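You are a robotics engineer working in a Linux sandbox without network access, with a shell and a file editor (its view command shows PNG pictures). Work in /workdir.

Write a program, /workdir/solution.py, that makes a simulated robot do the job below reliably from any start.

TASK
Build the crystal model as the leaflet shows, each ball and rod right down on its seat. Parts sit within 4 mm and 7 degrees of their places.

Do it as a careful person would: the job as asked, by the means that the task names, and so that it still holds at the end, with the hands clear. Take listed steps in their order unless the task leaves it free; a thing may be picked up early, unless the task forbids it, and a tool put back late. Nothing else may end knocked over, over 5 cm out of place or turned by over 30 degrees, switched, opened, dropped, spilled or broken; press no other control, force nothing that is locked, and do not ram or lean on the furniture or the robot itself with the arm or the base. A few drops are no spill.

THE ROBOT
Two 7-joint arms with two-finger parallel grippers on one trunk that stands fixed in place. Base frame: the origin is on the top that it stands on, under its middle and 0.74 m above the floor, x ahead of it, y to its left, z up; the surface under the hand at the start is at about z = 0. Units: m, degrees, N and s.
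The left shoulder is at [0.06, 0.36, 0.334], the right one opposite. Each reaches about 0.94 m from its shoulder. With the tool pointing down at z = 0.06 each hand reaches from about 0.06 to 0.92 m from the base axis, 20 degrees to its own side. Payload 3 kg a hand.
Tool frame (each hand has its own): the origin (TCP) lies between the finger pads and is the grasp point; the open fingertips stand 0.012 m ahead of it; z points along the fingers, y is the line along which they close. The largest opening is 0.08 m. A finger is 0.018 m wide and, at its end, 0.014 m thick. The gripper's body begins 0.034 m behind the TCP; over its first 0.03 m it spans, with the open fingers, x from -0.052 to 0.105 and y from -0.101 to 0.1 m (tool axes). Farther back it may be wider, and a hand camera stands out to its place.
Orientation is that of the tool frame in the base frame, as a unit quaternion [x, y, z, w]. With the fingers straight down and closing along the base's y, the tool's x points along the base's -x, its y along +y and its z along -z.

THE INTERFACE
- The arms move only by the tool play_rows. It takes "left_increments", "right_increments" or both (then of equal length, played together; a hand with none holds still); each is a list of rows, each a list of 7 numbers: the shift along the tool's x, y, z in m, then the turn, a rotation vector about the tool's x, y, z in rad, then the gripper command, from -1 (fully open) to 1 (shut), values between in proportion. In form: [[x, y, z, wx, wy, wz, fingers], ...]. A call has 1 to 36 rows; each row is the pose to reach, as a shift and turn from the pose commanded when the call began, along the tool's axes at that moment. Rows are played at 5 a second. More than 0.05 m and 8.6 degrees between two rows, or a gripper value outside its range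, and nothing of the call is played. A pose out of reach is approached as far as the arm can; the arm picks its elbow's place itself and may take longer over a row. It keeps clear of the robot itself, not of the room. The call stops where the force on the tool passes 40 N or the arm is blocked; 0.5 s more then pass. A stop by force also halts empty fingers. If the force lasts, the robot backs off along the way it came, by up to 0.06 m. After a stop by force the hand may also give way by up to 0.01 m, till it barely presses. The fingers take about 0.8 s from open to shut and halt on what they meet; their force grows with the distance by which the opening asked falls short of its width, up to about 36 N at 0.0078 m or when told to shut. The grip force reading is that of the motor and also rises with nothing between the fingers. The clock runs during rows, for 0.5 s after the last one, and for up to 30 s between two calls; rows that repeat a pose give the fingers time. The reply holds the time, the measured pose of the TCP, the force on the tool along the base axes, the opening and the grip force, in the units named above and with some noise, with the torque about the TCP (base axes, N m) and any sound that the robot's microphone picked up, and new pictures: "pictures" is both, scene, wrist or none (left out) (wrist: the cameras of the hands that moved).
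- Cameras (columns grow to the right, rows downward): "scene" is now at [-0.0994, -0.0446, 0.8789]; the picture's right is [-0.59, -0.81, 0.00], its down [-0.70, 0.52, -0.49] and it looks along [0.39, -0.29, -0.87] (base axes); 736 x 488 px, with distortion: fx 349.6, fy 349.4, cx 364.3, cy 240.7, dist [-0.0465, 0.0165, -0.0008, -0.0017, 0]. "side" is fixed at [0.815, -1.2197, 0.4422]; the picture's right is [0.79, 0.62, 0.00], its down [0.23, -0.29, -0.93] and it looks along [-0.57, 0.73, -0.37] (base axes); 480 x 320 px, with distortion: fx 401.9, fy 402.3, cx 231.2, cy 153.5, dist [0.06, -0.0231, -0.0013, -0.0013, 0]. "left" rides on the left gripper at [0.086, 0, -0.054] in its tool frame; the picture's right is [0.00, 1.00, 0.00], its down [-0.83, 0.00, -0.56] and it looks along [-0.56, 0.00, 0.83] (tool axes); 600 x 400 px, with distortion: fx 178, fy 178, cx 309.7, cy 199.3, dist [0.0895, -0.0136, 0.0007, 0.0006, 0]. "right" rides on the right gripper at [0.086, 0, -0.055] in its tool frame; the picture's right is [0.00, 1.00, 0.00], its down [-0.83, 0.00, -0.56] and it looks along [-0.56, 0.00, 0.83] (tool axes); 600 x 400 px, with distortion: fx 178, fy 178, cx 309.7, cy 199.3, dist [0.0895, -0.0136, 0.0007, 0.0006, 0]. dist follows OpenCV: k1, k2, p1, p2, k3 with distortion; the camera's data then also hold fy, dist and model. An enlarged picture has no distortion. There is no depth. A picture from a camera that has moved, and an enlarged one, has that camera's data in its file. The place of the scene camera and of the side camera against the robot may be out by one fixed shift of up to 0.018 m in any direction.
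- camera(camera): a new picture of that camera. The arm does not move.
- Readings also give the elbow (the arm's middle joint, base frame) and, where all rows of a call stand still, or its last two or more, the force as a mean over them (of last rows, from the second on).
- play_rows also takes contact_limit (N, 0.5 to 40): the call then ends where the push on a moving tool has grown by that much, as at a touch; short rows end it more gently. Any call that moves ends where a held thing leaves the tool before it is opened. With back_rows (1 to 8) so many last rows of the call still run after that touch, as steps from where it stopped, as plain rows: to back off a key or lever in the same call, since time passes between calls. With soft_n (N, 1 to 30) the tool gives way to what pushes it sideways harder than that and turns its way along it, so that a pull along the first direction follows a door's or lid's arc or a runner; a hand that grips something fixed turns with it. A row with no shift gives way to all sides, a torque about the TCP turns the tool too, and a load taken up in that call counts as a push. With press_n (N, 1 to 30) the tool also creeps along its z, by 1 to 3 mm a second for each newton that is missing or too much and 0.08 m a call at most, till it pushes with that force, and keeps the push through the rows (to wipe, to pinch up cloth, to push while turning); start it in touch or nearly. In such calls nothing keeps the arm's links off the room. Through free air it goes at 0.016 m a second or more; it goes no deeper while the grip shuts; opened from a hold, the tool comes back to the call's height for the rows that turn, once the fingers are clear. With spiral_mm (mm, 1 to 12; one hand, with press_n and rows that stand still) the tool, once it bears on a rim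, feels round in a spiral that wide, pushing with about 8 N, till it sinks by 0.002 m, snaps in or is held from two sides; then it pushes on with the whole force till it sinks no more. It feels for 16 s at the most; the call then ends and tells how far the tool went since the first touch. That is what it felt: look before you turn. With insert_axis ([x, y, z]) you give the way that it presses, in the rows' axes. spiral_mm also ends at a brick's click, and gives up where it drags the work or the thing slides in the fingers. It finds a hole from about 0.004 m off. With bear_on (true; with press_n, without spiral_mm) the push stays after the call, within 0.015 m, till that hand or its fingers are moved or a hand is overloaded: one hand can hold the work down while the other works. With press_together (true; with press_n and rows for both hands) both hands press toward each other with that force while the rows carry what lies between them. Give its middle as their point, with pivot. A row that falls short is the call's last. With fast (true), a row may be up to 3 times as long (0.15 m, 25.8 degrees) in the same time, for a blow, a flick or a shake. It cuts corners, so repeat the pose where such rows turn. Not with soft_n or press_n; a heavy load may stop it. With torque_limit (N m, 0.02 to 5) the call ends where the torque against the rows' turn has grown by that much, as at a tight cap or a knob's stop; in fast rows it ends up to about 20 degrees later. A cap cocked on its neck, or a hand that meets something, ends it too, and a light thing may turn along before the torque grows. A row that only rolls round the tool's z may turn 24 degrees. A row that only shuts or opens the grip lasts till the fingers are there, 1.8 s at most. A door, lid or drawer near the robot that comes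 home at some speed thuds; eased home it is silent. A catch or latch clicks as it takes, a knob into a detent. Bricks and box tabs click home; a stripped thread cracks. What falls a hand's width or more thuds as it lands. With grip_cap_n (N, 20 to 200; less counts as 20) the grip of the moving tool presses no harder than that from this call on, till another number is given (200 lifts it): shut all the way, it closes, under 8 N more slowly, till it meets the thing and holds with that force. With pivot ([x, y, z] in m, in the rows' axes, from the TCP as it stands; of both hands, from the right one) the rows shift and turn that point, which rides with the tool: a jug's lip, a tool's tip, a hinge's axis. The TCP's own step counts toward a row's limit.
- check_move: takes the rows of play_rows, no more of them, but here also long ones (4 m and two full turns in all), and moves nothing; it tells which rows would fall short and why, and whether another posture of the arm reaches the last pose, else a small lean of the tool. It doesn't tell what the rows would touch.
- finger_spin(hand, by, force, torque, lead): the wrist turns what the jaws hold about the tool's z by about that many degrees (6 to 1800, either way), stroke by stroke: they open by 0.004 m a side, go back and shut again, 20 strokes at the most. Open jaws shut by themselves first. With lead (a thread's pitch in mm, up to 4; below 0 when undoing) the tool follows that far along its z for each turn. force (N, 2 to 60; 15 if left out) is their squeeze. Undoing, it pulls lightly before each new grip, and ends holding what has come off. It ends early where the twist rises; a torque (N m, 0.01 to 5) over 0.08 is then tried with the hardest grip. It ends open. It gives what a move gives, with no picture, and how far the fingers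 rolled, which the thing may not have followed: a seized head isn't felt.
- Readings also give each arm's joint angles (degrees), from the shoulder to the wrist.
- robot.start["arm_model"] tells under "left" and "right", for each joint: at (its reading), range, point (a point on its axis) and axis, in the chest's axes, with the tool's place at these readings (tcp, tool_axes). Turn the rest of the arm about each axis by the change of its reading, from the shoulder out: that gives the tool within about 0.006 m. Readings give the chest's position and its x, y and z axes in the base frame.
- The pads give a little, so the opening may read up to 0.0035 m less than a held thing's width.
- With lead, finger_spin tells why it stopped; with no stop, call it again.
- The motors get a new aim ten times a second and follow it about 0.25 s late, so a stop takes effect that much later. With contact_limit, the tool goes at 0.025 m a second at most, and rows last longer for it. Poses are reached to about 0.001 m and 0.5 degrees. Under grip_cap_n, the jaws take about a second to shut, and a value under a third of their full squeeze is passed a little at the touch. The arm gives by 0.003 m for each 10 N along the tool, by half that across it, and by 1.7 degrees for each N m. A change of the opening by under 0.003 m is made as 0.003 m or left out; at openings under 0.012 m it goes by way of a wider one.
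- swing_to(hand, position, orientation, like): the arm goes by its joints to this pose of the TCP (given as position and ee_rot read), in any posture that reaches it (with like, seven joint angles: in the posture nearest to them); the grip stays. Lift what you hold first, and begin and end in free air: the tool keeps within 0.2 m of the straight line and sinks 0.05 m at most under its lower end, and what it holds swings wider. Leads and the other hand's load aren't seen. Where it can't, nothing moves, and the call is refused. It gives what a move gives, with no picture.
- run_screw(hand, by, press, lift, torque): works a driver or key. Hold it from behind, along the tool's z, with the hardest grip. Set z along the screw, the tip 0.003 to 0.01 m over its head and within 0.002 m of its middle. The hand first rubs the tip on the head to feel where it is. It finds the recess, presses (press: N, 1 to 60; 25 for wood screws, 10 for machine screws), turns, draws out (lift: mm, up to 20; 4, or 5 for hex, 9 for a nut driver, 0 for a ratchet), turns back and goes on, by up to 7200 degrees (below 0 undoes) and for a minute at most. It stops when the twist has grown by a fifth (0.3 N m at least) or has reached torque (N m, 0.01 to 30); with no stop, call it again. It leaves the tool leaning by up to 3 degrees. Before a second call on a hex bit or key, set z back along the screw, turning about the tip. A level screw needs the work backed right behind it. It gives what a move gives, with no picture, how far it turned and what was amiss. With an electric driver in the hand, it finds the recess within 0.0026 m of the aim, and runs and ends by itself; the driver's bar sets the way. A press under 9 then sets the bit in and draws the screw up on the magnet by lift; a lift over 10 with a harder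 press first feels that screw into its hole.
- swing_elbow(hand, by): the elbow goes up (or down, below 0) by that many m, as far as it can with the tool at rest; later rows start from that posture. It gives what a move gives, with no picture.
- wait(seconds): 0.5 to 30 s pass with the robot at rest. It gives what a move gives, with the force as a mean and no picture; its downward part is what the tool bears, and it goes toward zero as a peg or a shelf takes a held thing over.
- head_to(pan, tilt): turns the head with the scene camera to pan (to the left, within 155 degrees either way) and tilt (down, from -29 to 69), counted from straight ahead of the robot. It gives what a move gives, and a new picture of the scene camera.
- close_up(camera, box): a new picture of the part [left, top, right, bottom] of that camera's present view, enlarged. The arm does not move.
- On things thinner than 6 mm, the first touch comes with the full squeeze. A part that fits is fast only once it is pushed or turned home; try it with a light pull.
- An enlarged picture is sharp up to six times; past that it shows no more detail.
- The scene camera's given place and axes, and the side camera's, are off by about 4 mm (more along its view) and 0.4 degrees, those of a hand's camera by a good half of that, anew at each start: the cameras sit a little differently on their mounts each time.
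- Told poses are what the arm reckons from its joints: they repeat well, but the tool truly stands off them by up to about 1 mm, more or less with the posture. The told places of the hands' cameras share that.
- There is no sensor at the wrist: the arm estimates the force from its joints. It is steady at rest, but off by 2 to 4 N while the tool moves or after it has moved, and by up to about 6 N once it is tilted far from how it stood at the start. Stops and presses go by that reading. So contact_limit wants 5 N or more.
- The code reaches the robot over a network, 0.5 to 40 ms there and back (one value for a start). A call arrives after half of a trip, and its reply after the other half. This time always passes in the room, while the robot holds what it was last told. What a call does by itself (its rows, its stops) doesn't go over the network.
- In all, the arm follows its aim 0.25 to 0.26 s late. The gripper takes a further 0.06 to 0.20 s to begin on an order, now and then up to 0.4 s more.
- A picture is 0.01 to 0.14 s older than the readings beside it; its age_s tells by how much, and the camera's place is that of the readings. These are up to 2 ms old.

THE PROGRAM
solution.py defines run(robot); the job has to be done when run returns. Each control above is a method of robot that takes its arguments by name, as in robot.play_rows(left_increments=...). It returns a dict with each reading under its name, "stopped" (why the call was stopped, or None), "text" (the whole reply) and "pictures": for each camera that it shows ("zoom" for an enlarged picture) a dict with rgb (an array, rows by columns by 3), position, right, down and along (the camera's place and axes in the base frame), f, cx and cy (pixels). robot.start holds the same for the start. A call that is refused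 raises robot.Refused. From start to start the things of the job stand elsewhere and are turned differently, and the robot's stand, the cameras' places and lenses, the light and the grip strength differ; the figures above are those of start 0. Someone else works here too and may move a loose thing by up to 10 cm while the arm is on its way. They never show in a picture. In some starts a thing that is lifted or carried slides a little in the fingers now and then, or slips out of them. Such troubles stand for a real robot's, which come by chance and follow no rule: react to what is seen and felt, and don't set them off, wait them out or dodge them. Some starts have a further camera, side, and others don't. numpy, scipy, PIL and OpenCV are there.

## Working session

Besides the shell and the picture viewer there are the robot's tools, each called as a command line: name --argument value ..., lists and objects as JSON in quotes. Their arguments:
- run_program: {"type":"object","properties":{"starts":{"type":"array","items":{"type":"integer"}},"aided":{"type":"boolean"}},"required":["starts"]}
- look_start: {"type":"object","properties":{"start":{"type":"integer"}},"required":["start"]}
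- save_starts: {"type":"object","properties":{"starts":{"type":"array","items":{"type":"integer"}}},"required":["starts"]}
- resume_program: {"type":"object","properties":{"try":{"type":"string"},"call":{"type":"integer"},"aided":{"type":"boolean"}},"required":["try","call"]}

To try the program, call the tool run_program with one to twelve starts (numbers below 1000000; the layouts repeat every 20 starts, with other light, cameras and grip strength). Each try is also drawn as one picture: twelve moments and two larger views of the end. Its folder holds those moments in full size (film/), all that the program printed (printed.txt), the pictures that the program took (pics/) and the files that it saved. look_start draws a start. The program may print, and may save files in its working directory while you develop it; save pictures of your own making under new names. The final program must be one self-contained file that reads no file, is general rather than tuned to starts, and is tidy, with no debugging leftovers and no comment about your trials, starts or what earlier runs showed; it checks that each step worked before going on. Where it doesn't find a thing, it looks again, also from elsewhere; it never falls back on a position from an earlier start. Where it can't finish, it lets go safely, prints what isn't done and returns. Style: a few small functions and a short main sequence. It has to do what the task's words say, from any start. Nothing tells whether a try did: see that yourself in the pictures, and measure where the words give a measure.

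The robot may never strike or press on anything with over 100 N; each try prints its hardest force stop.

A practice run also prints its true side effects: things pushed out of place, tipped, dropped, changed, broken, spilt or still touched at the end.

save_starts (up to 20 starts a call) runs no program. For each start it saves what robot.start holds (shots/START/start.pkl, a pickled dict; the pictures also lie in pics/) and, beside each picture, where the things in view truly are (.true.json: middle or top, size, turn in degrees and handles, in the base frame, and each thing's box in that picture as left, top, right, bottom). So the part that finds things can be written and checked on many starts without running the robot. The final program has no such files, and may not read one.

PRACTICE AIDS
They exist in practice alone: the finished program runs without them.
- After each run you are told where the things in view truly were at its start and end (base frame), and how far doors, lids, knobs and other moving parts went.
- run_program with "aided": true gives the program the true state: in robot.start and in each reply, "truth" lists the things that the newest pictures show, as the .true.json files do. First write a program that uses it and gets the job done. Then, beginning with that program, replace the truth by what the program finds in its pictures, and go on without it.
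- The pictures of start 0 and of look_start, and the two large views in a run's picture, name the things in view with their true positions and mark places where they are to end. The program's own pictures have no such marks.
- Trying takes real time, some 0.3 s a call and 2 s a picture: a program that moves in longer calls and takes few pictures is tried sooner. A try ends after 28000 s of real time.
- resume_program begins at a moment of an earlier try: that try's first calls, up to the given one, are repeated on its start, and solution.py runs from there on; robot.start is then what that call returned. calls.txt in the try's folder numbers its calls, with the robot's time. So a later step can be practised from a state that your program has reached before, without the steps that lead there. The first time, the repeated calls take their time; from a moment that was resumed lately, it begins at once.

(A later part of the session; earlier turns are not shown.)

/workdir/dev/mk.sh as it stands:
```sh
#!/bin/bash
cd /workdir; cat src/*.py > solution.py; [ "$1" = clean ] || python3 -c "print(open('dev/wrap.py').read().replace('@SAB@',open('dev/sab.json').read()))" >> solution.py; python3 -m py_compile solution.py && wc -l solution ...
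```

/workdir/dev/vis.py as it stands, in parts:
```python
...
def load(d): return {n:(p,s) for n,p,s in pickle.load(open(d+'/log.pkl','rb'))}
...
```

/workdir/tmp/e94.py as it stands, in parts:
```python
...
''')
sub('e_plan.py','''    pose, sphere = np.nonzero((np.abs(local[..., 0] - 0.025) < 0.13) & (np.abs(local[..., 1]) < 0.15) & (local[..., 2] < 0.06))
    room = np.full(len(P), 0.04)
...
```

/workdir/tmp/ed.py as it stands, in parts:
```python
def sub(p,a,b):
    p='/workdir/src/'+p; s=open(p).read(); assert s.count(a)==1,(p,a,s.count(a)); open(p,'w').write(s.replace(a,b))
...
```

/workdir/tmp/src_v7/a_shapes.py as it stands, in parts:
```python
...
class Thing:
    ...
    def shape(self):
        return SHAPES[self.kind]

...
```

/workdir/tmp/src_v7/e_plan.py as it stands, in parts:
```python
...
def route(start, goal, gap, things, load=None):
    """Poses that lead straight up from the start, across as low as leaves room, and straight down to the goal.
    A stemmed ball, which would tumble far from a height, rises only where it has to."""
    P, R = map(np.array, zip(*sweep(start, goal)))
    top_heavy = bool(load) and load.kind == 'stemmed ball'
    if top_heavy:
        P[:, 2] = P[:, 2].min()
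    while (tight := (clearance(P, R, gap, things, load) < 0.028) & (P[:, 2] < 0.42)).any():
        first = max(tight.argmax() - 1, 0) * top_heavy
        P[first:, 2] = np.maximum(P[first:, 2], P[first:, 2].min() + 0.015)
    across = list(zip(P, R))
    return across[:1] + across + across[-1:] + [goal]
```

```bash
cd /workdir/tmp; cat > e100.py <<'E'
from ed import *
sub('e_plan.py','''    A stemmed ball, which would tumble far from a height, rises only where it has to."""''','''    A ball, which would roll far after a fall from a height, rises only where it has to."""''')
sub('e_plan.py','''    top_heavy = bool(load) and load.kind == 'stemmed ball'
    if top_heavy:
''','''    rolls = bool(load) and load.shape.colour in ('green', 'red')
    if rolls:
''')
sub('e_plan.py',"max(tight.argmax() - 1, 0) * top_heavy","max(tight.argmax() - 1, 0) * rolls")
E
python3 e100.py; cd ..; bash dev/mk.sh; (H=1 timeout 560 python3 tmp/t21.py 0 1 2 3 4 14 2>&1 | tail -6 | cut -c1-220) & (H=1 timeout 560 python3 tmp/t21.py 5 7 9 11 18 19 2>&1 | tail -6 | cut -c1-220); wait
```

```text
1794 solution.py
5 cpu 73 t 522 held 322 swings 13 loaded 0 miss 0.9 built 20 5 6 5 3 g42/163 g12/170 r12/169 g6/165 g0/159 c18/167 s37/169 s18/170 s6/166 s0/165 c42/171 c30/166 c24/156 c24/147 f0/170 g36/167 g12/169 r12/169 g0/168 g0/15
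7 cpu 76 t 516 held 322 swings 10 loaded 0 miss 1.2 built 20 5 6 5 3 g48/155 g30/154 r6/168 g6/163 g0/153 c6/169 s21/169 s18/169 s6/161 s0/161 c24/172 c18/164 c12/158 c18/145 f0/165 g24/171 g6/169 r6/168 g0/164 g12/146
9 cpu 67 t 532 held 318 swings 12 loaded 1 miss 2.2 built 20 5 6 5 3 g42/164 g12/169 r12/168 g6/166 g0/158 c18/167 s48/167 s21/168 s0/170 s0/167 c42/170 c24/166 c18/161 c24/147 f0/166 g36/168 g12/169 r12/169 g0/170 g0/16
11 cpu 68 t 509 held 320 swings 11 loaded 0 miss 0.6 built 20 5 6 5 3 g24/169 r0/167 g12/160 g0/162 g0/150 c0/169 s12/171 s12/168 s6/157 s0/158 c24/171 c18/159 c18/155 c18/141 f0/159 g24/168 r0/168 g6/164 g0/164 g6/146
18 cpu 67 t 466 held 309 swings 7 loaded 0 miss 1.3 built 20 5 6 5 3 g12/166 g0/161 r0/157 g0/150 g0/140 c6/154 s0/169 s6/162 s0/153 s0/147 c12/166 c18/151 c18/141 c24/127 f0/164 g6/170 g0/162 r0/159 g12/145 g12/139
19 cpu 70 t 570 held 318 swings 20 loaded 0 miss 1.5 built 20 5 6 5 3 g54/161 r24/169 g18/171 g18/167 g0/165 c24/168 s30/174 s42/168 s12/167 s12/167 c42/173 c24/167 c48/162 c36/156 f8/170 g54/166 r18/171 g18/169 g12/170 
0 cpu 73 t 539 held 321 swings 12 loaded 0 miss 0.9 built 20 5 6 5 3 g54/163 r24/168 g18/169 g18/166 g0/165 c30/170 s48/169 s30/171 s12/167 s12/169 c66/169 c48/160 c48/149 c60/130 f8/169 g48/167 r18/171 g18/169 g12/168 g
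1 cpu 75 t 554 held 342 swings 8 loaded 1 miss 0.6 built 20 5 6 5 3 [6] the stemmed ball had to be set down on the way g42/164 r12/169 g12/168 g6/168 g0/157 c18/168 s48/127 s42/169 s24/170 s6/165 s0/167 c42/169 c36/164 c
2 cpu 69 t 511 held 317 swings 10 loaded 0 miss 0.6 built 20 5 6 5 3 g30/168 g6/169 r12/165 g0/165 g0/153 c12/166 s42/162 s18/167 s6/162 s0/163 c36/169 c36/163 c36/160 c42/145 f0/166 g30/168 g6/169 r6/169 g0/165 g0/155
3 cpu 73 t 518 held 318 swings 12 loaded 0 miss 0.9 built 20 5 6 5 3 g48/166 g24/168 r24/167 g12/166 g0/164 c18/171 s35/173 s26/170 s12/167 s0/171 c42/170 c30/165 c18/164 c24/152 f0/171 g54/167 g18/170 r18/171 g12/169 g0
4 cpu 68 t 516 held 316 swings 9 loaded 0 miss 0.7 built 20 5 6 5 3 g36/165 g12/167 r12/167 g0/167 g0/156 c12/168 s42/165 s18/169 s0/168 s0/165 c42/168 c24/163 c24/155 c36/153 f0/164 g30/170 g12/167 r6/171 g0/167 g0/157
14 cpu 68 t 503 held 316 swings 11 loaded 0 miss 0.9 built 20 5 6 5 3 g24/169 r0/167 g0/165 g0/164 g6/147 c12/160 s18/169 s12/169 s6/156 s0/159 c24/171 c24/150 c24/151 c42/134 f0/159 g24/168 r0/168 g6/162 g0/164 g6/146
```

run_program --starts '[65,66,67,68,69,70,71,72,73,74,75,81]'

```text
start 65: the program ran to its end; ended at 722 s after 624 calls; force stops 0; side effects: none; picture: runs/028_start65/film.png
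truly, at the start (base frame, m): crystal model base middle [0.306, -0.491, 0.018], turned 90.0 degrees; green ball middle [0.457, -0.879, 0.025], turned 91.0 degrees; green ball middle [0.456, -0.825, 0.025], turned 91.0 degrees; green ball middle [0.453, -0.717, 0.025], turned 91.0 degrees; green ball middle [0.452, -0.663, 0.025], turned 91.0 degrees; green ball middle [0.402, -0.88, 0.025], turned 91.0 degrees; green ball middle [0.4, -0.772, 0.025], turned 91.0 degrees; green ball middle [0.398, -0.718, 0.025], turned 91.0 degrees; green ball middle [0.397, -0.664, 0.025], turned 91.0 degrees; red ball middle [0.455, -0.771, 0.025], turned 91.0 degrees; red ball middle [0.401, -0.826, 0.025], turned 91.0 degrees; square frame middle [0.282, -0.775, 0.021], turned 91.0 degrees; stemmed red ball middle [0.385, -0.32, 0.073], turned 90.0 degrees; corner rod middle [0.265, -0.32, 0.075], turned 90.0 degrees; stemmed red ball middle [0.385, -0.26, 0.073], turned 90.0 degrees; corner rod middle [0.265, -0.26, 0.075], turned 90.0 degrees
truly, at the end (base frame, m): crystal model base middle [0.306, -0.491, 0.018], turned 90.0 degrees; green ball middle [0.235, -0.421, 0.181], turned -178.0 degrees; green ball middle [0.376, -0.421, 0.18], turned 141.0 degrees; green ball middle [0.236, -0.561, 0.18], turned 111.0 degrees; green ball middle [0.377, -0.561, 0.18], turned 130.0 degrees; green ball middle [0.236, -0.421, 0.041], turned -158.0 degrees; green ball middle [0.237, -0.561, 0.041], turned 91.0 degrees; green ball middle [0.376, -0.421, 0.041], turned -159.0 degrees; green ball middle [0.376, -0.56, 0.041], turned 101.0 degrees; red ball middle [0.307, -0.492, 0.181], turned 161.0 degrees; red ball middle [0.306, -0.491, 0.041], turned 101.0 degrees; square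 frame middle [0.306, -0.491, 0.16], turned 90.0 degrees; stemmed red ball middle [0.236, -0.491, 0.069], turned 80.0 degrees; corner rod middle [0.236, -0.421, 0.107], turned 51.0 degrees; stemmed red ball middle [0.306, -0.421, 0.069], turned 60.0 degrees; corner rod middle [0.376, -0.561, 0.107], turned 53.0 degrees
The model is built.

start 66: the program ran to its end; ended at 712 s after 625 calls; force stops 0; side effects: none; picture: runs/028_start66/film.png
truly, at the start (base frame, m): crystal model base middle [0.326, -0.485, 0.018], turned -82.0 degrees; green ball middle [0.424, -0.874, 0.025], turned 94.0 degrees; green ball middle [0.42, -0.82, 0.025], turned 94.0 degrees; green ball middle [0.413, -0.713, 0.025], turned 94.0 degrees; green ball middle [0.41, -0.659, 0.025], turned 94.0 degrees; green ball middle [0.369, -0.878, 0.025], turned 94.0 degrees; green ball middle [0.362, -0.77, 0.025], turned 94.0 degrees; green ball middle [0.359, -0.716, 0.025], turned 94.0 degrees; green ball middle [0.355, -0.662, 0.025], turned 94.0 degrees; red ball middle [0.417, -0.766, 0.025], turned 94.0 degrees; red ball middle [0.365, -0.824, 0.025], turned 94.0 degrees; square frame middle [0.244, -0.777, 0.021], turned 94.0 degrees; stemmed red ball middle [0.385, -0.32, 0.073], turned 90.0 degrees; corner rod middle [0.265, -0.32, 0.075], turned 90.0 degrees; stemmed red ball middle [0.385, -0.26, 0.073], turned 90.0 degrees; corner rod middle [0.265, -0.26, 0.075], turned 90.0 degrees
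truly, at the end (base frame, m): crystal model base middle [0.326, -0.486, 0.018], turned -82.0 degrees; green ball middle [0.247, -0.426, 0.18], turned 174.0 degrees; green ball middle [0.266, -0.565, 0.18], turned 113.0 degrees; green ball middle [0.386, -0.406, 0.18], turned -157.0 degrees; green ball middle [0.405, -0.545, 0.181], turned 84.0 degrees; green ball middle [0.247, -0.426, 0.041], turned -156.0 degrees; green ball middle [0.266, -0.565, 0.041], turned 124.0 degrees; green ball middle [0.385, -0.407, 0.041], turned -176.0 degrees; green ball middle [0.405, -0.545, 0.041], turned 114.0 degrees; red ball middle [0.326, -0.485, 0.181], turned 143.0 degrees; red ball middle [0.326, -0.485, 0.041], turned 104.0 degrees; square frame middle [0.326, -0.486, 0.16], turned 98.0 degrees; stemmed red ball middle [0.257, -0.496, 0.069], turned 50.0 degrees; corner rod middle [0.405, -0.545, 0.107], turned 60.0 degrees; stemmed red ball middle [0.316, -0.416, 0.069], turned 70.0 degrees; corner rod middle [0.385, -0.407, 0.107], turned 70.0 degrees
The model is built.

start 67: the program ran to its end; ended at 796 s after 666 calls; force stops 0; side effects: none; picture: runs/028_start67/film.png
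truly, at the start (base frame, m): crystal model base middle [0.317, -0.527, 0.018], turned 177.0 degrees; green ball middle [0.496, -0.934, 0.025], turned 89.0 degrees; green ball middle [0.497, -0.88, 0.025], turned 89.0 degrees; green ball middle [0.5, -0.772, 0.025], turned 89.0 degrees; green ball middle [0.501, -0.718, 0.025], turned 89.0 degrees; green ball middle [0.441, -0.933, 0.025], turned 89.0 degrees; green ball middle [0.444, -0.825, 0.025], turned 89.0 degrees; green ball middle [0.445, -0.771, 0.025], turned 89.0 degrees; green ball middle [0.446, -0.717, 0.025], turned 89.0 degrees; red ball middle [0.499, -0.826, 0.025], turned 89.0 degrees; red ball middle [0.442, -0.879, 0.025], turned 89.0 degrees; square frame middle [0.326, -0.822, 0.021], turned 89.0 degrees; stemmed red ball middle [0.435, -0.37, 0.073], turned 90.0 degrees; corner rod middle [0.315, -0.37, 0.075], turned 90.0 degrees; stemmed red ball middle [0.435, -0.31, 0.073], turned 90.0 degrees; corner rod middle [0.315, -0.31, 0.075], turned 90.0 degrees
truly, at the end (base frame, m): crystal model base middle [0.316, -0.528, 0.018], turned 177.0 degrees; green ball middle [0.383, -0.601, 0.18], turned -23.0 degrees; green ball middle [0.39, -0.462, 0.181], turned 79.0 degrees; green ball middle [0.25, -0.455, 0.18], turned 99.0 degrees; green ball middle [0.243, -0.594, 0.18], turned 49.0 degrees; green ball middle [0.383, -0.601, 0.041], turned 101.0 degrees; green ball middle [0.243, -0.594, 0.041], turned -152.0 degrees; green ball middle [0.389, -0.461, 0.041], turned 168.0 degrees; green ball middle [0.25, -0.454, 0.041], turned -82.0 degrees; red ball middle [0.316, -0.529, 0.181], turned 49.0 degrees; red ball middle [0.317, -0.527, 0.041], turned 101.0 degrees; square frame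 middle [0.316, -0.528, 0.16], turned -3.0 degrees; stemmed red ball middle [0.246, -0.524, 0.069], turned 20.0 degrees; corner rod middle [0.25, -0.454, 0.107], turned 69.0 degrees; stemmed red ball middle [0.319, -0.458, 0.069], turned 70.0 degrees; corner rod middle [0.383, -0.601, 0.107], turned 49.0 degrees
Trying again: a move was stopped: stopped in row 19 (right hand): the held thing left the tool; the commanded pose is now the measured one.
The model is built.

start 68: the program ran to its end; ended at 845 s after 723 calls; force stops 0; side effects: none; picture: runs/028_start68/film.png
truly, at the start (base frame, m): crystal model base middle [0.336, -0.524, 0.018], turned 88.0 degrees; green ball middle [0.48, -0.936, 0.025], turned 86.0 degrees; green ball middle [0.484, -0.882, 0.025], turned 86.0 degrees; green ball middle [0.492, -0.774, 0.025], turned 86.0 degrees; green ball middle [0.496, -0.721, 0.025], turned 86.0 degrees; green ball middle [0.425, -0.932, 0.025], turned 86.0 degrees; green ball middle [0.433, -0.824, 0.025], turned 86.0 degrees; green ball middle [0.437, -0.77, 0.025], turned 86.0 degrees; green ball middle [0.402, -0.691, 0.025], turned -3.0 degrees; red ball middle [0.488, -0.828, 0.025], turned 86.0 degrees; red ball middle [0.429, -0.878, 0.025], turned 86.0 degrees; square frame middle [0.315, -0.815, 0.021], turned 86.0 degrees; stemmed red ball middle [0.406, -0.369, 0.073], turned 91.0 degrees; corner rod middle [0.286, -0.37, 0.075], turned 91.0 degrees; stemmed red ball middle [0.406, -0.309, 0.073], turned 91.0 degrees; corner rod middle [0.286, -0.31, 0.075], turned 91.0 degrees
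truly, at the end (base frame, m): crystal model base middle [0.336, -0.524, 0.018], turned 88.0 degrees; green ball middle [0.403, -0.597, 0.18], turned 66.0 degrees; green ball middle [0.408, -0.457, 0.18], turned -162.0 degrees; green ball middle [0.264, -0.592, 0.181], turned 105.0 degrees; green ball middle [0.267, -0.452, 0.18], turned 64.0 degrees; green ball middle [0.403, -0.597, 0.041], turned 179.0 degrees; green ball middle [0.263, -0.592, 0.041], turned 95.0 degrees; green ball middle [0.407, -0.457, 0.041], turned 135.0 degrees; green ball middle [0.267, -0.452, 0.041], turned -44.0 degrees; red ball middle [0.335, -0.525, 0.181], turned 146.0 degrees; red ball middle [0.336, -0.525, 0.041], turned 54.0 degrees; square frame middle [0.335, -0.524, 0.16], turned -2.0 degrees; stemmed red ball middle [0.265, -0.522, 0.069], turned 11.0 degrees; corner rod middle [0.403, -0.596, 0.107], turned 82.0 degrees; stemmed red ball middle [0.337, -0.455, 0.069], turned 61.0 degrees; corner rod middle [0.407, -0.457, 0.107], turned 70.0 degrees
Trying again: the green ball slipped out of the fingers.
Trying again: the green ball slipped out of the fingers.
Trying again: the green ball slipped out of the fingers.
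The model is built.

start 69: the program ran to its end; ended at 748 s after 636 calls; force stops 0; side effects: none; picture: runs/028_start69/film.png
truly, at the start (base frame, m): crystal model base middle [0.303, -0.496, 0.018], turned 92.0 degrees; green ball middle [0.44, -0.87, 0.025], turned 93.0 degrees; green ball middle [0.437, -0.816, 0.025], turned 93.0 degrees; green ball middle [0.431, -0.708, 0.025], turned 93.0 degrees; green ball middle [0.428, -0.654, 0.025], turned 93.0 degrees; green ball middle [0.385, -0.873, 0.025], turned 93.0 degrees; green ball middle [0.379, -0.765, 0.025], turned 93.0 degrees; green ball middle [0.376, -0.711, 0.025], turned 93.0 degrees; green ball middle [0.373, -0.657, 0.025], turned 93.0 degrees; red ball middle [0.434, -0.762, 0.025], turned 93.0 degrees; red ball middle [0.382, -0.819, 0.025], turned 93.0 degrees; square frame middle [0.261, -0.771, 0.021], turned 93.0 degrees; stemmed red ball middle [0.37, -0.35, 0.06], turned 158.0 degrees; corner rod middle [0.268, -0.317, 0.075], turned 93.0 degrees; stemmed red ball middle [0.384, -0.25, 0.073], turned 93.0 degrees; corner rod middle [0.264, -0.257, 0.075], turned 93.0 degrees
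truly, at the end (base frame, m): crystal model base middle [0.302, -0.496, 0.018], turned 92.0 degrees; green ball middle [0.23, -0.429, 0.18], turned 173.0 degrees; green ball middle [0.37, -0.424, 0.18], turned 133.0 degrees; green ball middle [0.235, -0.569, 0.18], turned 103.0 degrees; green ball middle [0.376, -0.565, 0.181], turned 173.0 degrees; green ball middle [0.23, -0.429, 0.041], turned -166.0 degrees; green ball middle [0.235, -0.568, 0.041], turned 103.0 degrees; green ball middle [0.37, -0.424, 0.041], turned 84.0 degrees; green ball middle [0.375, -0.564, 0.041], turned 103.0 degrees; red ball middle [0.302, -0.498, 0.181], turned 153.0 degrees; red ball middle [0.302, -0.497, 0.041], turned 93.0 degrees; square frame middle [0.302, -0.496, 0.16], turned 92.0 degrees; stemmed red ball middle [0.232, -0.499, 0.069], turned 138.0 degrees; corner rod middle [0.23, -0.429, 0.107], turned 52.0 degrees; stemmed red ball middle [0.3, -0.426, 0.069], turned 63.0 degrees; corner rod middle [0.375, -0.564, 0.107], turned 54.0 degrees
The model is built.

start 70: the program ran to its end; ended at 1315 s after 1115 calls; force stops 0; side effects: cell ba0 on the floor; picture: runs/028_start70/film.png
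truly, at the start (base frame, m): crystal model base middle [0.325, -0.548, 0.018], turned -92.0 degrees; green ball middle [0.445, -0.933, 0.025], turned 90.0 degrees; green ball middle [0.445, -0.879, 0.025], turned 90.0 degrees; green ball middle [0.445, -0.771, 0.025], turned 90.0 degrees; green ball middle [0.445, -0.717, 0.025], turned 90.0 degrees; green ball middle [0.39, -0.933, 0.025], turned 90.0 degrees; green ball middle [0.39, -0.825, 0.025], turned 90.0 degrees; green ball middle [0.39, -0.771, 0.025], turned 90.0 degrees; green ball middle [0.357, -0.702, 0.025], turned 111.0 degrees; red ball middle [0.445, -0.825, 0.025], turned 90.0 degrees; red ball middle [0.39, -0.879, 0.025], turned 90.0 degrees; square frame middle [0.272, -0.825, 0.021], turned 90.0 degrees; stemmed red ball middle [0.417, -0.375, 0.073], turned 90.0 degrees; corner rod middle [0.297, -0.375, 0.075], turned 90.0 degrees; stemmed red ball middle [0.417, -0.315, 0.073], turned 90.0 degrees; corner rod middle [0.297, -0.315, 0.075], turned 90.0 degrees
truly, at the end (base frame, m): crystal model base middle [0.325, -0.548, 0.018], turned -92.0 degrees; green ball middle [0.943, -1.167, -0.721], turned -120.0 degrees; green ball middle [0.397, -0.481, 0.18], turned -159.0 degrees; green ball middle [0.252, -0.615, 0.18], turned 90.0 degrees; green ball middle [0.257, -0.476, 0.18], turned 100.0 degrees; green ball middle [0.393, -0.62, 0.041], turned 101.0 degrees; green ball middle [0.252, -0.616, 0.041], turned 148.0 degrees; green ball middle [0.397, -0.48, 0.041], turned 119.0 degrees; green ball middle [0.257, -0.476, 0.041], turned 41.0 degrees; red ball middle [0.325, -0.548, 0.181], turned 150.0 degrees; red ball middle [0.325, -0.548, 0.041], turned 132.0 degrees; square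 frame middle [0.325, -0.548, 0.16], turned -2.0 degrees; stemmed red ball middle [0.255, -0.546, 0.069], turned 50.0 degrees; corner rod middle [0.393, -0.62, 0.107], turned 60.0 degrees; stemmed red ball middle [0.327, -0.478, 0.069], turned 80.0 degrees; corner rod middle [0.397, -0.481, 0.107], turned 80.0 degrees
Trying again: the green ball slipped out of the fingers.
Trying again: no green ball was found that can be picked up.
Trying again: no green ball was found that can be picked up.
Trying again: no green ball was found that can be picked up.
Trying again: no green ball was found that can be picked up.
Trying again: no green ball was found that can be picked up.
Trying again: no green ball was found that can be picked up.
Trying again: no green ball was found that can be picked up.
Not on its seat: green ball

start 71: the program ran to its end; ended at 699 s after 623 calls; force stops 0; side effects: none; picture: runs/028_start71/film.png
truly, at the start (base frame, m): crystal model base middle [0.313, -0.564, 0.018], turned 89.0 degrees; green ball middle [0.461, -0.936, 0.025], turned 89.0 degrees; green ball middle [0.462, -0.882, 0.025], turned 89.0 degrees; green ball middle [0.464, -0.774, 0.025], turned 89.0 degrees; green ball middle [0.465, -0.72, 0.025], turned 89.0 degrees; green ball middle [0.406, -0.935, 0.025], turned 89.0 degrees; green ball middle [0.408, -0.827, 0.025], turned 89.0 degrees; green ball middle [0.409, -0.773, 0.025], turned 89.0 degrees; green ball middle [0.41, -0.719, 0.025], turned 89.0 degrees; red ball middle [0.463, -0.828, 0.025], turned 89.0 degrees; red ball middle [0.407, -0.881, 0.025], turned 89.0 degrees; square frame middle [0.29, -0.825, 0.021], turned 89.0 degrees; stemmed red ball middle [0.435,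 -0.368, 0.073], turned 91.0 degrees; corner rod middle [0.315, -0.37, 0.075], turned 91.0 degrees; stemmed red ball middle [0.434, -0.308, 0.073], turned 91.0 degrees; corner rod middle [0.314, -0.31, 0.075], turned 91.0 degrees
truly, at the end (base frame, m): crystal model base middle [0.313, -0.564, 0.018], turned 89.0 degrees; green ball middle [0.382, -0.635, 0.18], turned 0.0 degrees; green ball middle [0.384, -0.495, 0.18], turned -151.0 degrees; green ball middle [0.244, -0.494, 0.181], turned 99.0 degrees; green ball middle [0.242, -0.633, 0.18], turned 60.0 degrees; green ball middle [0.242, -0.633, 0.041], turned 29.0 degrees; green ball middle [0.244, -0.493, 0.041], turned -161.0 degrees; green ball middle [0.384, -0.495, 0.041], turned 58.0 degrees; green ball middle [0.382, -0.635, 0.041], turned 100.0 degrees; red ball middle [0.312, -0.564, 0.181], turned 149.0 degrees; red ball middle [0.313, -0.564, 0.041], turned 48.0 degrees; square frame middle [0.313, -0.564, 0.16], turned 89.0 degrees; stemmed red ball middle [0.243, -0.563, 0.069], turned 11.0 degrees; corner rod middle [0.382, -0.635, 0.107], turned 41.0 degrees; stemmed red ball middle [0.314, -0.495, 0.069], turned 52.0 degrees; corner rod middle [0.384, -0.495, 0.107], turned 63.0 degrees
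The model is built.

start 72: the program ran to its end; ended at 891 s after 739 calls; force stops 0; side effects: none; picture: runs/028_start72/film.png
truly, at the start (base frame, m): crystal model base middle [0.385, -0.481, 0.018], turned -79.0 degrees; green ball middle [0.432, -0.885, 0.025], turned 91.0 degrees; green ball middle [0.431, -0.831, 0.025], turned 91.0 degrees; green ball middle [0.43, -0.723, 0.025], turned 91.0 degrees; green ball middle [0.429, -0.669, 0.025], turned 91.0 degrees; green ball middle [0.377, -0.885, 0.025], turned 91.0 degrees; green ball middle [0.376, -0.777, 0.025], turned 91.0 degrees; green ball middle [0.375, -0.723, 0.025], turned 91.0 degrees; green ball middle [0.344, -0.611, 0.018], turned -4.0 degrees; red ball middle [0.431, -0.777, 0.025], turned 91.0 degrees; red ball middle [0.376, -0.831, 0.025], turned 91.0 degrees; square frame middle [0.258, -0.779, 0.021], turned 91.0 degrees; stemmed red ball middle [0.385, -0.32, 0.073], turned 90.0 degrees; corner rod middle [0.265, -0.32, 0.075], turned 90.0 degrees; stemmed red ball middle [0.385, -0.26, 0.073], turned 90.0 degrees; corner rod middle [0.265, -0.26, 0.075], turned 90.0 degrees
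truly, at the end (base frame, m): crystal model base middle [0.385, -0.481, 0.018], turned -79.0 degrees; green ball middle [0.467, -0.536, 0.18], turned 153.0 degrees; green ball middle [0.439, -0.399, 0.18], turned -136.0 degrees; green ball middle [0.302, -0.427, 0.18], turned 133.0 degrees; green ball middle [0.33, -0.563, 0.18], turned 91.0 degrees; green ball middle [0.467, -0.536, 0.041], turned 122.0 degrees; green ball middle [0.33, -0.564, 0.041], turned -178.0 degrees; green ball middle [0.439, -0.399, 0.041], turned 62.0 degrees; green ball middle [0.302, -0.426, 0.041], turned -135.0 degrees; red ball middle [0.384, -0.481, 0.181], turned 156.0 degrees; red ball middle [0.385, -0.481, 0.041], turned 152.0 degrees; square frame middle [0.384, -0.481, 0.16], turned -169.0 degrees; stemmed red ball middle [0.316, -0.495, 0.069], turned 20.0 degrees; corner rod middle [0.467, -0.536, 0.107], turned 70.0 degrees; stemmed red ball middle [0.371, -0.413, 0.069], turned 69.0 degrees; corner rod middle [0.439, -0.399, 0.107], turned 72.0 degrees
Trying again: the stemmed ball slipped out of the fingers.
Trying again: the stemmed ball slipped out of the fingers.
Trying again: the red ball slipped out of the fingers.
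The model is built.

start 73: the program ran to its end; ended at 702 s after 627 calls; force stops 0; side effects: none; picture: runs/028_start73/film.png
truly, at the start (base frame, m): crystal model base middle [0.347, -0.499, 0.018], turned 76.0 degrees; green ball middle [0.41, -0.885, 0.025], turned 88.0 degrees; green ball middle [0.411, -0.831, 0.025], turned 88.0 degrees; green ball middle [0.414, -0.723, 0.025], turned 88.0 degrees; green ball middle [0.416, -0.669, 0.025], turned 88.0 degrees; green ball middle [0.355, -0.884, 0.025], turned 88.0 degrees; green ball middle [0.358, -0.776, 0.025], turned 88.0 degrees; green ball middle [0.359, -0.722, 0.025], turned 88.0 degrees; green ball middle [0.361, -0.668, 0.025], turned 88.0 degrees; red ball middle [0.413, -0.777, 0.025], turned 88.0 degrees; red ball middle [0.356, -0.83, 0.025], turned 88.0 degrees; square frame middle [0.24, -0.772, 0.021], turned 88.0 degrees; stemmed red ball middle [0.406, -0.318, 0.073], turned 93.0 degrees; corner rod middle [0.286, -0.324, 0.075], turned 93.0 degrees; stemmed red ball middle [0.403, -0.258, 0.073], turned 93.0 degrees; corner rod middle [0.283, -0.264, 0.075], turned 93.0 degrees
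truly, at the end (base frame, m): crystal model base middle [0.346, -0.499, 0.018], turned 76.0 degrees; green ball middle [0.262, -0.551, 0.181], turned 79.0 degrees; green ball middle [0.295, -0.415, 0.181], turned 158.0 degrees; green ball middle [0.431, -0.448, 0.18], turned 69.0 degrees; green ball middle [0.398, -0.584, 0.18], turned 58.0 degrees; green ball middle [0.398, -0.584, 0.041], turned 108.0 degrees; green ball middle [0.295, -0.414, 0.041], turned -172.0 degrees; green ball middle [0.262, -0.55, 0.041], turned 128.0 degrees; green ball middle [0.431, -0.448, 0.041], turned 138.0 degrees; red ball middle [0.347, -0.499, 0.181], turned 148.0 degrees; red ball middle [0.347, -0.499, 0.041], turned 58.0 degrees; square frame middle [0.347, -0.499, 0.16], turned 166.0 degrees; stemmed red ball middle [0.278, -0.482, 0.069], turned 43.0 degrees; corner rod middle [0.295, -0.415, 0.107], turned 95.0 degrees; stemmed red ball middle [0.363, -0.431, 0.069], turned 53.0 degrees; corner rod middle [0.398, -0.584, 0.107], turned 32.0 degrees
The model is built.

start 74: the program ran to its end; ended at 1056 s after 836 calls; force stops 0; side effects: none; picture: runs/028_start74/film.png
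truly, at the start (base frame, m): crystal model base middle [0.327, -0.549, 0.018], turned 7.0 degrees; green ball middle [0.45, -0.926, 0.025], turned 94.0 degrees; green ball middle [0.447, -0.872, 0.025], turned 94.0 degrees; green ball middle [0.44, -0.764, 0.025], turned 94.0 degrees; green ball middle [0.436, -0.71, 0.025], turned 94.0 degrees; green ball middle [0.395, -0.93, 0.025], turned 94.0 degrees; green ball middle [0.388, -0.822, 0.025], turned 94.0 degrees; green ball middle [0.385, -0.768, 0.025], turned 94.0 degrees; green ball middle [0.369, -0.698, 0.025], turned -8.0 degrees; red ball middle [0.443, -0.818, 0.025], turned 94.0 degrees; red ball middle [0.392, -0.876, 0.025], turned 94.0 degrees; square frame middle [0.27, -0.83, 0.021], turned 94.0 degrees; stemmed red ball middle [0.385, -0.37, 0.073], turned 90.0 degrees; corner rod middle [0.265, -0.37, 0.075], turned 90.0 degrees; stemmed red ball middle [0.385, -0.31, 0.073], turned 90.0 degrees; corner rod middle [0.265, -0.31, 0.075], turned 90.0 degrees
truly, at the end (base frame, m): crystal model base middle [0.327, -0.549, 0.018], turned 7.0 degrees; green ball middle [0.406, -0.611, 0.181], turned 24.0 degrees; green ball middle [0.389, -0.472, 0.181], turned -146.0 degrees; green ball middle [0.249, -0.488, 0.18], turned 118.0 degrees; green ball middle [0.266, -0.627, 0.18], turned 83.0 degrees; green ball middle [0.405, -0.61, 0.041], turned 104.0 degrees; green ball middle [0.266, -0.627, 0.041], turned 124.0 degrees; green ball middle [0.389, -0.471, 0.041], turned 134.0 degrees; green ball middle [0.249, -0.488, 0.041], turned 31.0 degrees; red ball middle [0.327, -0.549, 0.181], turned 144.0 degrees; red ball middle [0.327, -0.549, 0.041], turned 45.0 degrees; square frame middle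 [0.327, -0.549, 0.16], turned 97.0 degrees; stemmed red ball middle [0.258, -0.558, 0.069], turned 50.0 degrees; corner rod middle [0.266, -0.627, 0.107], turned -34.0 degrees; stemmed red ball middle [0.319, -0.48, 0.069], turned 80.0 degrees; corner rod middle [0.405, -0.61, 0.107], turned 22.0 degrees
Trying again: the green ball slipped out of the fingers.
Trying again: the corner rod slipped out of the fingers.
Trying again: the corner rod did not go onto its seat.
Trying again: the corner rod slipped out of the fingers.
The model is built.

start 75: the program ran to its end; ended at 766 s after 666 calls; force stops 0; side effects: none; picture: runs/028_start75/film.png
truly, at the start (base frame, m): crystal model base middle [0.278, -0.476, 0.018], turned -98.0 degrees; green ball middle [0.414, -0.878, 0.025], turned 88.0 degrees; green ball middle [0.415, -0.825, 0.025], turned 88.0 degrees; green ball middle [0.418, -0.717, 0.025], turned 88.0 degrees; green ball middle [0.42, -0.663, 0.025], turned 88.0 degrees; green ball middle [0.359, -0.877, 0.025], turned 88.0 degrees; green ball middle [0.362, -0.769, 0.025], turned 88.0 degrees; green ball middle [0.363, -0.715, 0.025], turned 88.0 degrees; green ball middle [0.436, -0.576, 0.017], turned 15.0 degrees; red ball middle [0.417, -0.771, 0.025], turned 88.0 degrees; red ball middle [0.36, -0.823, 0.025], turned 88.0 degrees; square frame middle [0.244, -0.766, 0.021], turned 88.0 degrees; stemmed red ball middle [0.385, -0.32, 0.073], turned 90.0 degrees; corner rod middle [0.265, -0.32, 0.075], turned 90.0 degrees; stemmed red ball middle [0.385, -0.26, 0.073], turned 90.0 degrees; corner rod middle [0.265, -0.26, 0.075], turned 90.0 degrees
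truly, at the end (base frame, m): crystal model base middle [0.278, -0.476, 0.018], turned -98.0 degrees; green ball middle [0.357, -0.417, 0.18], turned 130.0 degrees; green ball middle [0.199, -0.536, 0.18], turned 98.0 degrees; green ball middle [0.338, -0.555, 0.041], turned 39.0 degrees; green ball middle [0.219, -0.397, 0.18], turned 119.0 degrees; green ball middle [0.338, -0.555, 0.18], turned 139.0 degrees; green ball middle [0.357, -0.416, 0.041], turned 87.0 degrees; green ball middle [0.199, -0.536, 0.041], turned 8.0 degrees; green ball middle [0.218, -0.397, 0.041], turned -26.0 degrees; red ball middle [0.278, -0.476, 0.041], turned 117.0 degrees; red ball middle [0.278, -0.476, 0.181], turned 148.0 degrees; square frame middle [0.278, -0.476, 0.16], turned 82.0 degrees; stemmed red ball middle [0.208, -0.467, 0.069], turned 60.0 degrees; corner rod middle [0.338, -0.555, 0.107], turned 61.0 degrees; stemmed red ball middle [0.287, -0.407, 0.069], turned 40.0 degrees; corner rod middle [0.357, -0.417, 0.107], turned 71.0 degrees
The model is built.

start 81: the program ran to its end; ended at 928 s after 753 calls; force stops 0; side effects: none; picture: runs/028_start81/film.png
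truly, at the start (base frame, m): crystal model base middle [0.298, -0.495, 0.018], turned -82.0 degrees; green ball middle [0.364, -0.883, 0.025], turned 87.0 degrees; green ball middle [0.367, -0.829, 0.025], turned 87.0 degrees; green ball middle [0.374, -0.721, 0.025], turned 87.0 degrees; green ball middle [0.377, -0.667, 0.025], turned 87.0 degrees; green ball middle [0.309, -0.88, 0.025], turned 87.0 degrees; green ball middle [0.315, -0.772, 0.025], turned 87.0 degrees; green ball middle [0.319, -0.718, 0.025], turned 87.0 degrees; green ball middle [0.322, -0.664, 0.025], turned 87.0 degrees; red ball middle [0.37, -0.775, 0.025], turned 87.0 degrees; red ball middle [0.312, -0.826, 0.025], turned 87.0 degrees; square frame middle [0.198, -0.765, 0.021], turned 87.0 degrees; stemmed red ball middle [0.339, -0.325, 0.073], turned 86.0 degrees; corner rod middle [0.22, -0.316, 0.075], turned 86.0 degrees; stemmed red ball middle [0.344, -0.265, 0.073], turned 86.0 degrees; corner rod middle [0.224, -0.256, 0.075], turned 86.0 degrees
truly, at the end (base frame, m): crystal model base middle [0.298, -0.495, 0.018], turned -82.0 degrees; green ball middle [0.357, -0.417, 0.18], turned -173.0 degrees; green ball middle [0.377, -0.555, 0.18], turned 86.0 degrees; green ball middle [0.238, -0.575, 0.18], turned 67.0 degrees; green ball middle [0.219, -0.436, 0.041], turned 26.0 degrees; green ball middle [0.219, -0.436, 0.18], turned -174.0 degrees; green ball middle [0.238, -0.575, 0.041], turned 128.0 degrees; green ball middle [0.377, -0.555, 0.041], turned 98.0 degrees; green ball middle [0.357, -0.416, 0.041], turned 136.0 degrees; red ball middle [0.298, -0.495, 0.181], turned 156.0 degrees; red ball middle [0.298, -0.495, 0.041], turned 26.0 degrees; square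 frame middle [0.298, -0.496, 0.16], turned 98.0 degrees; stemmed red ball middle [0.226, -0.509, 0.069], turned 46.0 degrees; corner rod middle [0.377, -0.555, 0.107], turned -14.0 degrees; stemmed red ball middle [0.288, -0.426, 0.069], turned 66.0 degrees; corner rod middle [0.357, -0.416, 0.107], turned -14.0 degrees
Trying again: the stemmed ball had to be set down on the way.
Trying again: a move was stopped: stopped in row 5 (right hand): the arm was blocked (forearm on something outside); the commanded pose is now the measured one.
A stemmed ball leans in its hole and cannot be set right.
A stemmed ball leans in its hole and cannot be set right.
The model is built.
```

```bash
cd /workdir; ls runs | tail -15; wc -l src/*; python3 dev/sum.py 028 81 70 | cut -c1-220 | head -150
```

```text
026_start64
027_start54
027_start61
028_start65
028_start66
028_start67
028_start68
028_start69
028_start70
028_start71
028_start72
028_start73
028_start74
028_start75
028_start81
  259 src/a_shapes.py
  196 src/b_vision.py
  276 src/c_find.py
  222 src/d_arm.py
  166 src/e_plan.py
  561 src/f_job.py
 1680 total
028_start70 elb -0.06  |S gr gr re gr gr ce st st st st co co co ?#197 co fr gr gr re gr 
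   [ 593  682.4] TROUBLE in carry : the green ball slipped out of the fingers
   #264 S {'green ball': 1} built 19 []
   #265 S {'green ball': 1} built 19 []
   #266 S {'green ball': 1} built 19 []
   [ 670  771.2] TROUBLE in take : no green ball was found that can be picked up
   #267 S {'green ball': 1} built 19 []
   #268 S {'green ball': 1} built 19 []
   #269 S {'green ball': 1} built 19 []
   [ 741  848.7] TROUBLE in take : no green ball was found that can be picked up
   #270 S {'green ball': 1} built 19 []
   #271 S {'green ball': 1} built 19 []
   #272 S {'green ball': 1} built 19 []
   [ 816  943.1] TROUBLE in take : no green ball was found that can be picked up
   #273 S {'green ball': 1} built 19 []
   #274 S {'green ball': 1} built 19 []
   #275 S {'green ball': 1} built 19 []
   [ 889 1028.1] TROUBLE in take : no green ball was found that can be picked up
   #276 S {'green ball': 1} built 19 []
   #277 S {'green ball': 1} built 19 []
   #278 S {'green ball': 1} built 19 []
   [ 964 1122.8] TROUBLE in take : no green ball was found that can be picked up
   #279 S {'green ball': 1} built 19 []
   #280 S {'green ball': 1} built 19 []
   #281 S {'green ball': 1} built 19 []
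   [1037 1208.8] TROUBLE in take : no green ball was found that can be picked up
   #282 S {'green ball': 1} built 19 []
   #283 S {'green ball': 1} built 19 []
   #284 S {'green ball': 1} built 19 []
   [1112 1303.9] TROUBLE in take : no green ball was found that can be picked up
   [1115 1314.7] END cpu 249
028_start81 elb -0.08 {'the right forearm leant on something, up to 45 N', 'the right forearm leant on something, up to 10 N', 'the right forearm leant on something, up to 5 N'} 
   #2 S {'stemmed ball': 1} built 0 []
   #3 S {} built 0 ['stemmed ball (330.8 -58.0 18.0) tilt 77 head 23 ']
   [  73  151.7] #4 SECOND stemmed ball (331.6 -58.2 18.0) tilt 79 head 26
   gr re gr gr gr ce 
   [ 242  343.9] TOOK stemmed ball cpu 3.0 posture [  0.41  47.71   0.07 -32.34  -0.08   0.84   0.  ] load (-0.3 0.0 7.9) tilt -30 roll 9 TOSPARE
   [ 263  359.9] (1.1) TROUBLE in put : the stemmed ball had to be set down on the way
   |S st(2.7) st st st co co co co fr 
   [ 586  723.4] TROUBLE in take : a move was stopped: stopped in row 5 (right hand): the arm was blocked (forearm on something outside); the commanded pose is now the measured one
   |S gr re gr gr gr |S 
   [ 753  927.7] END cpu 168
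```

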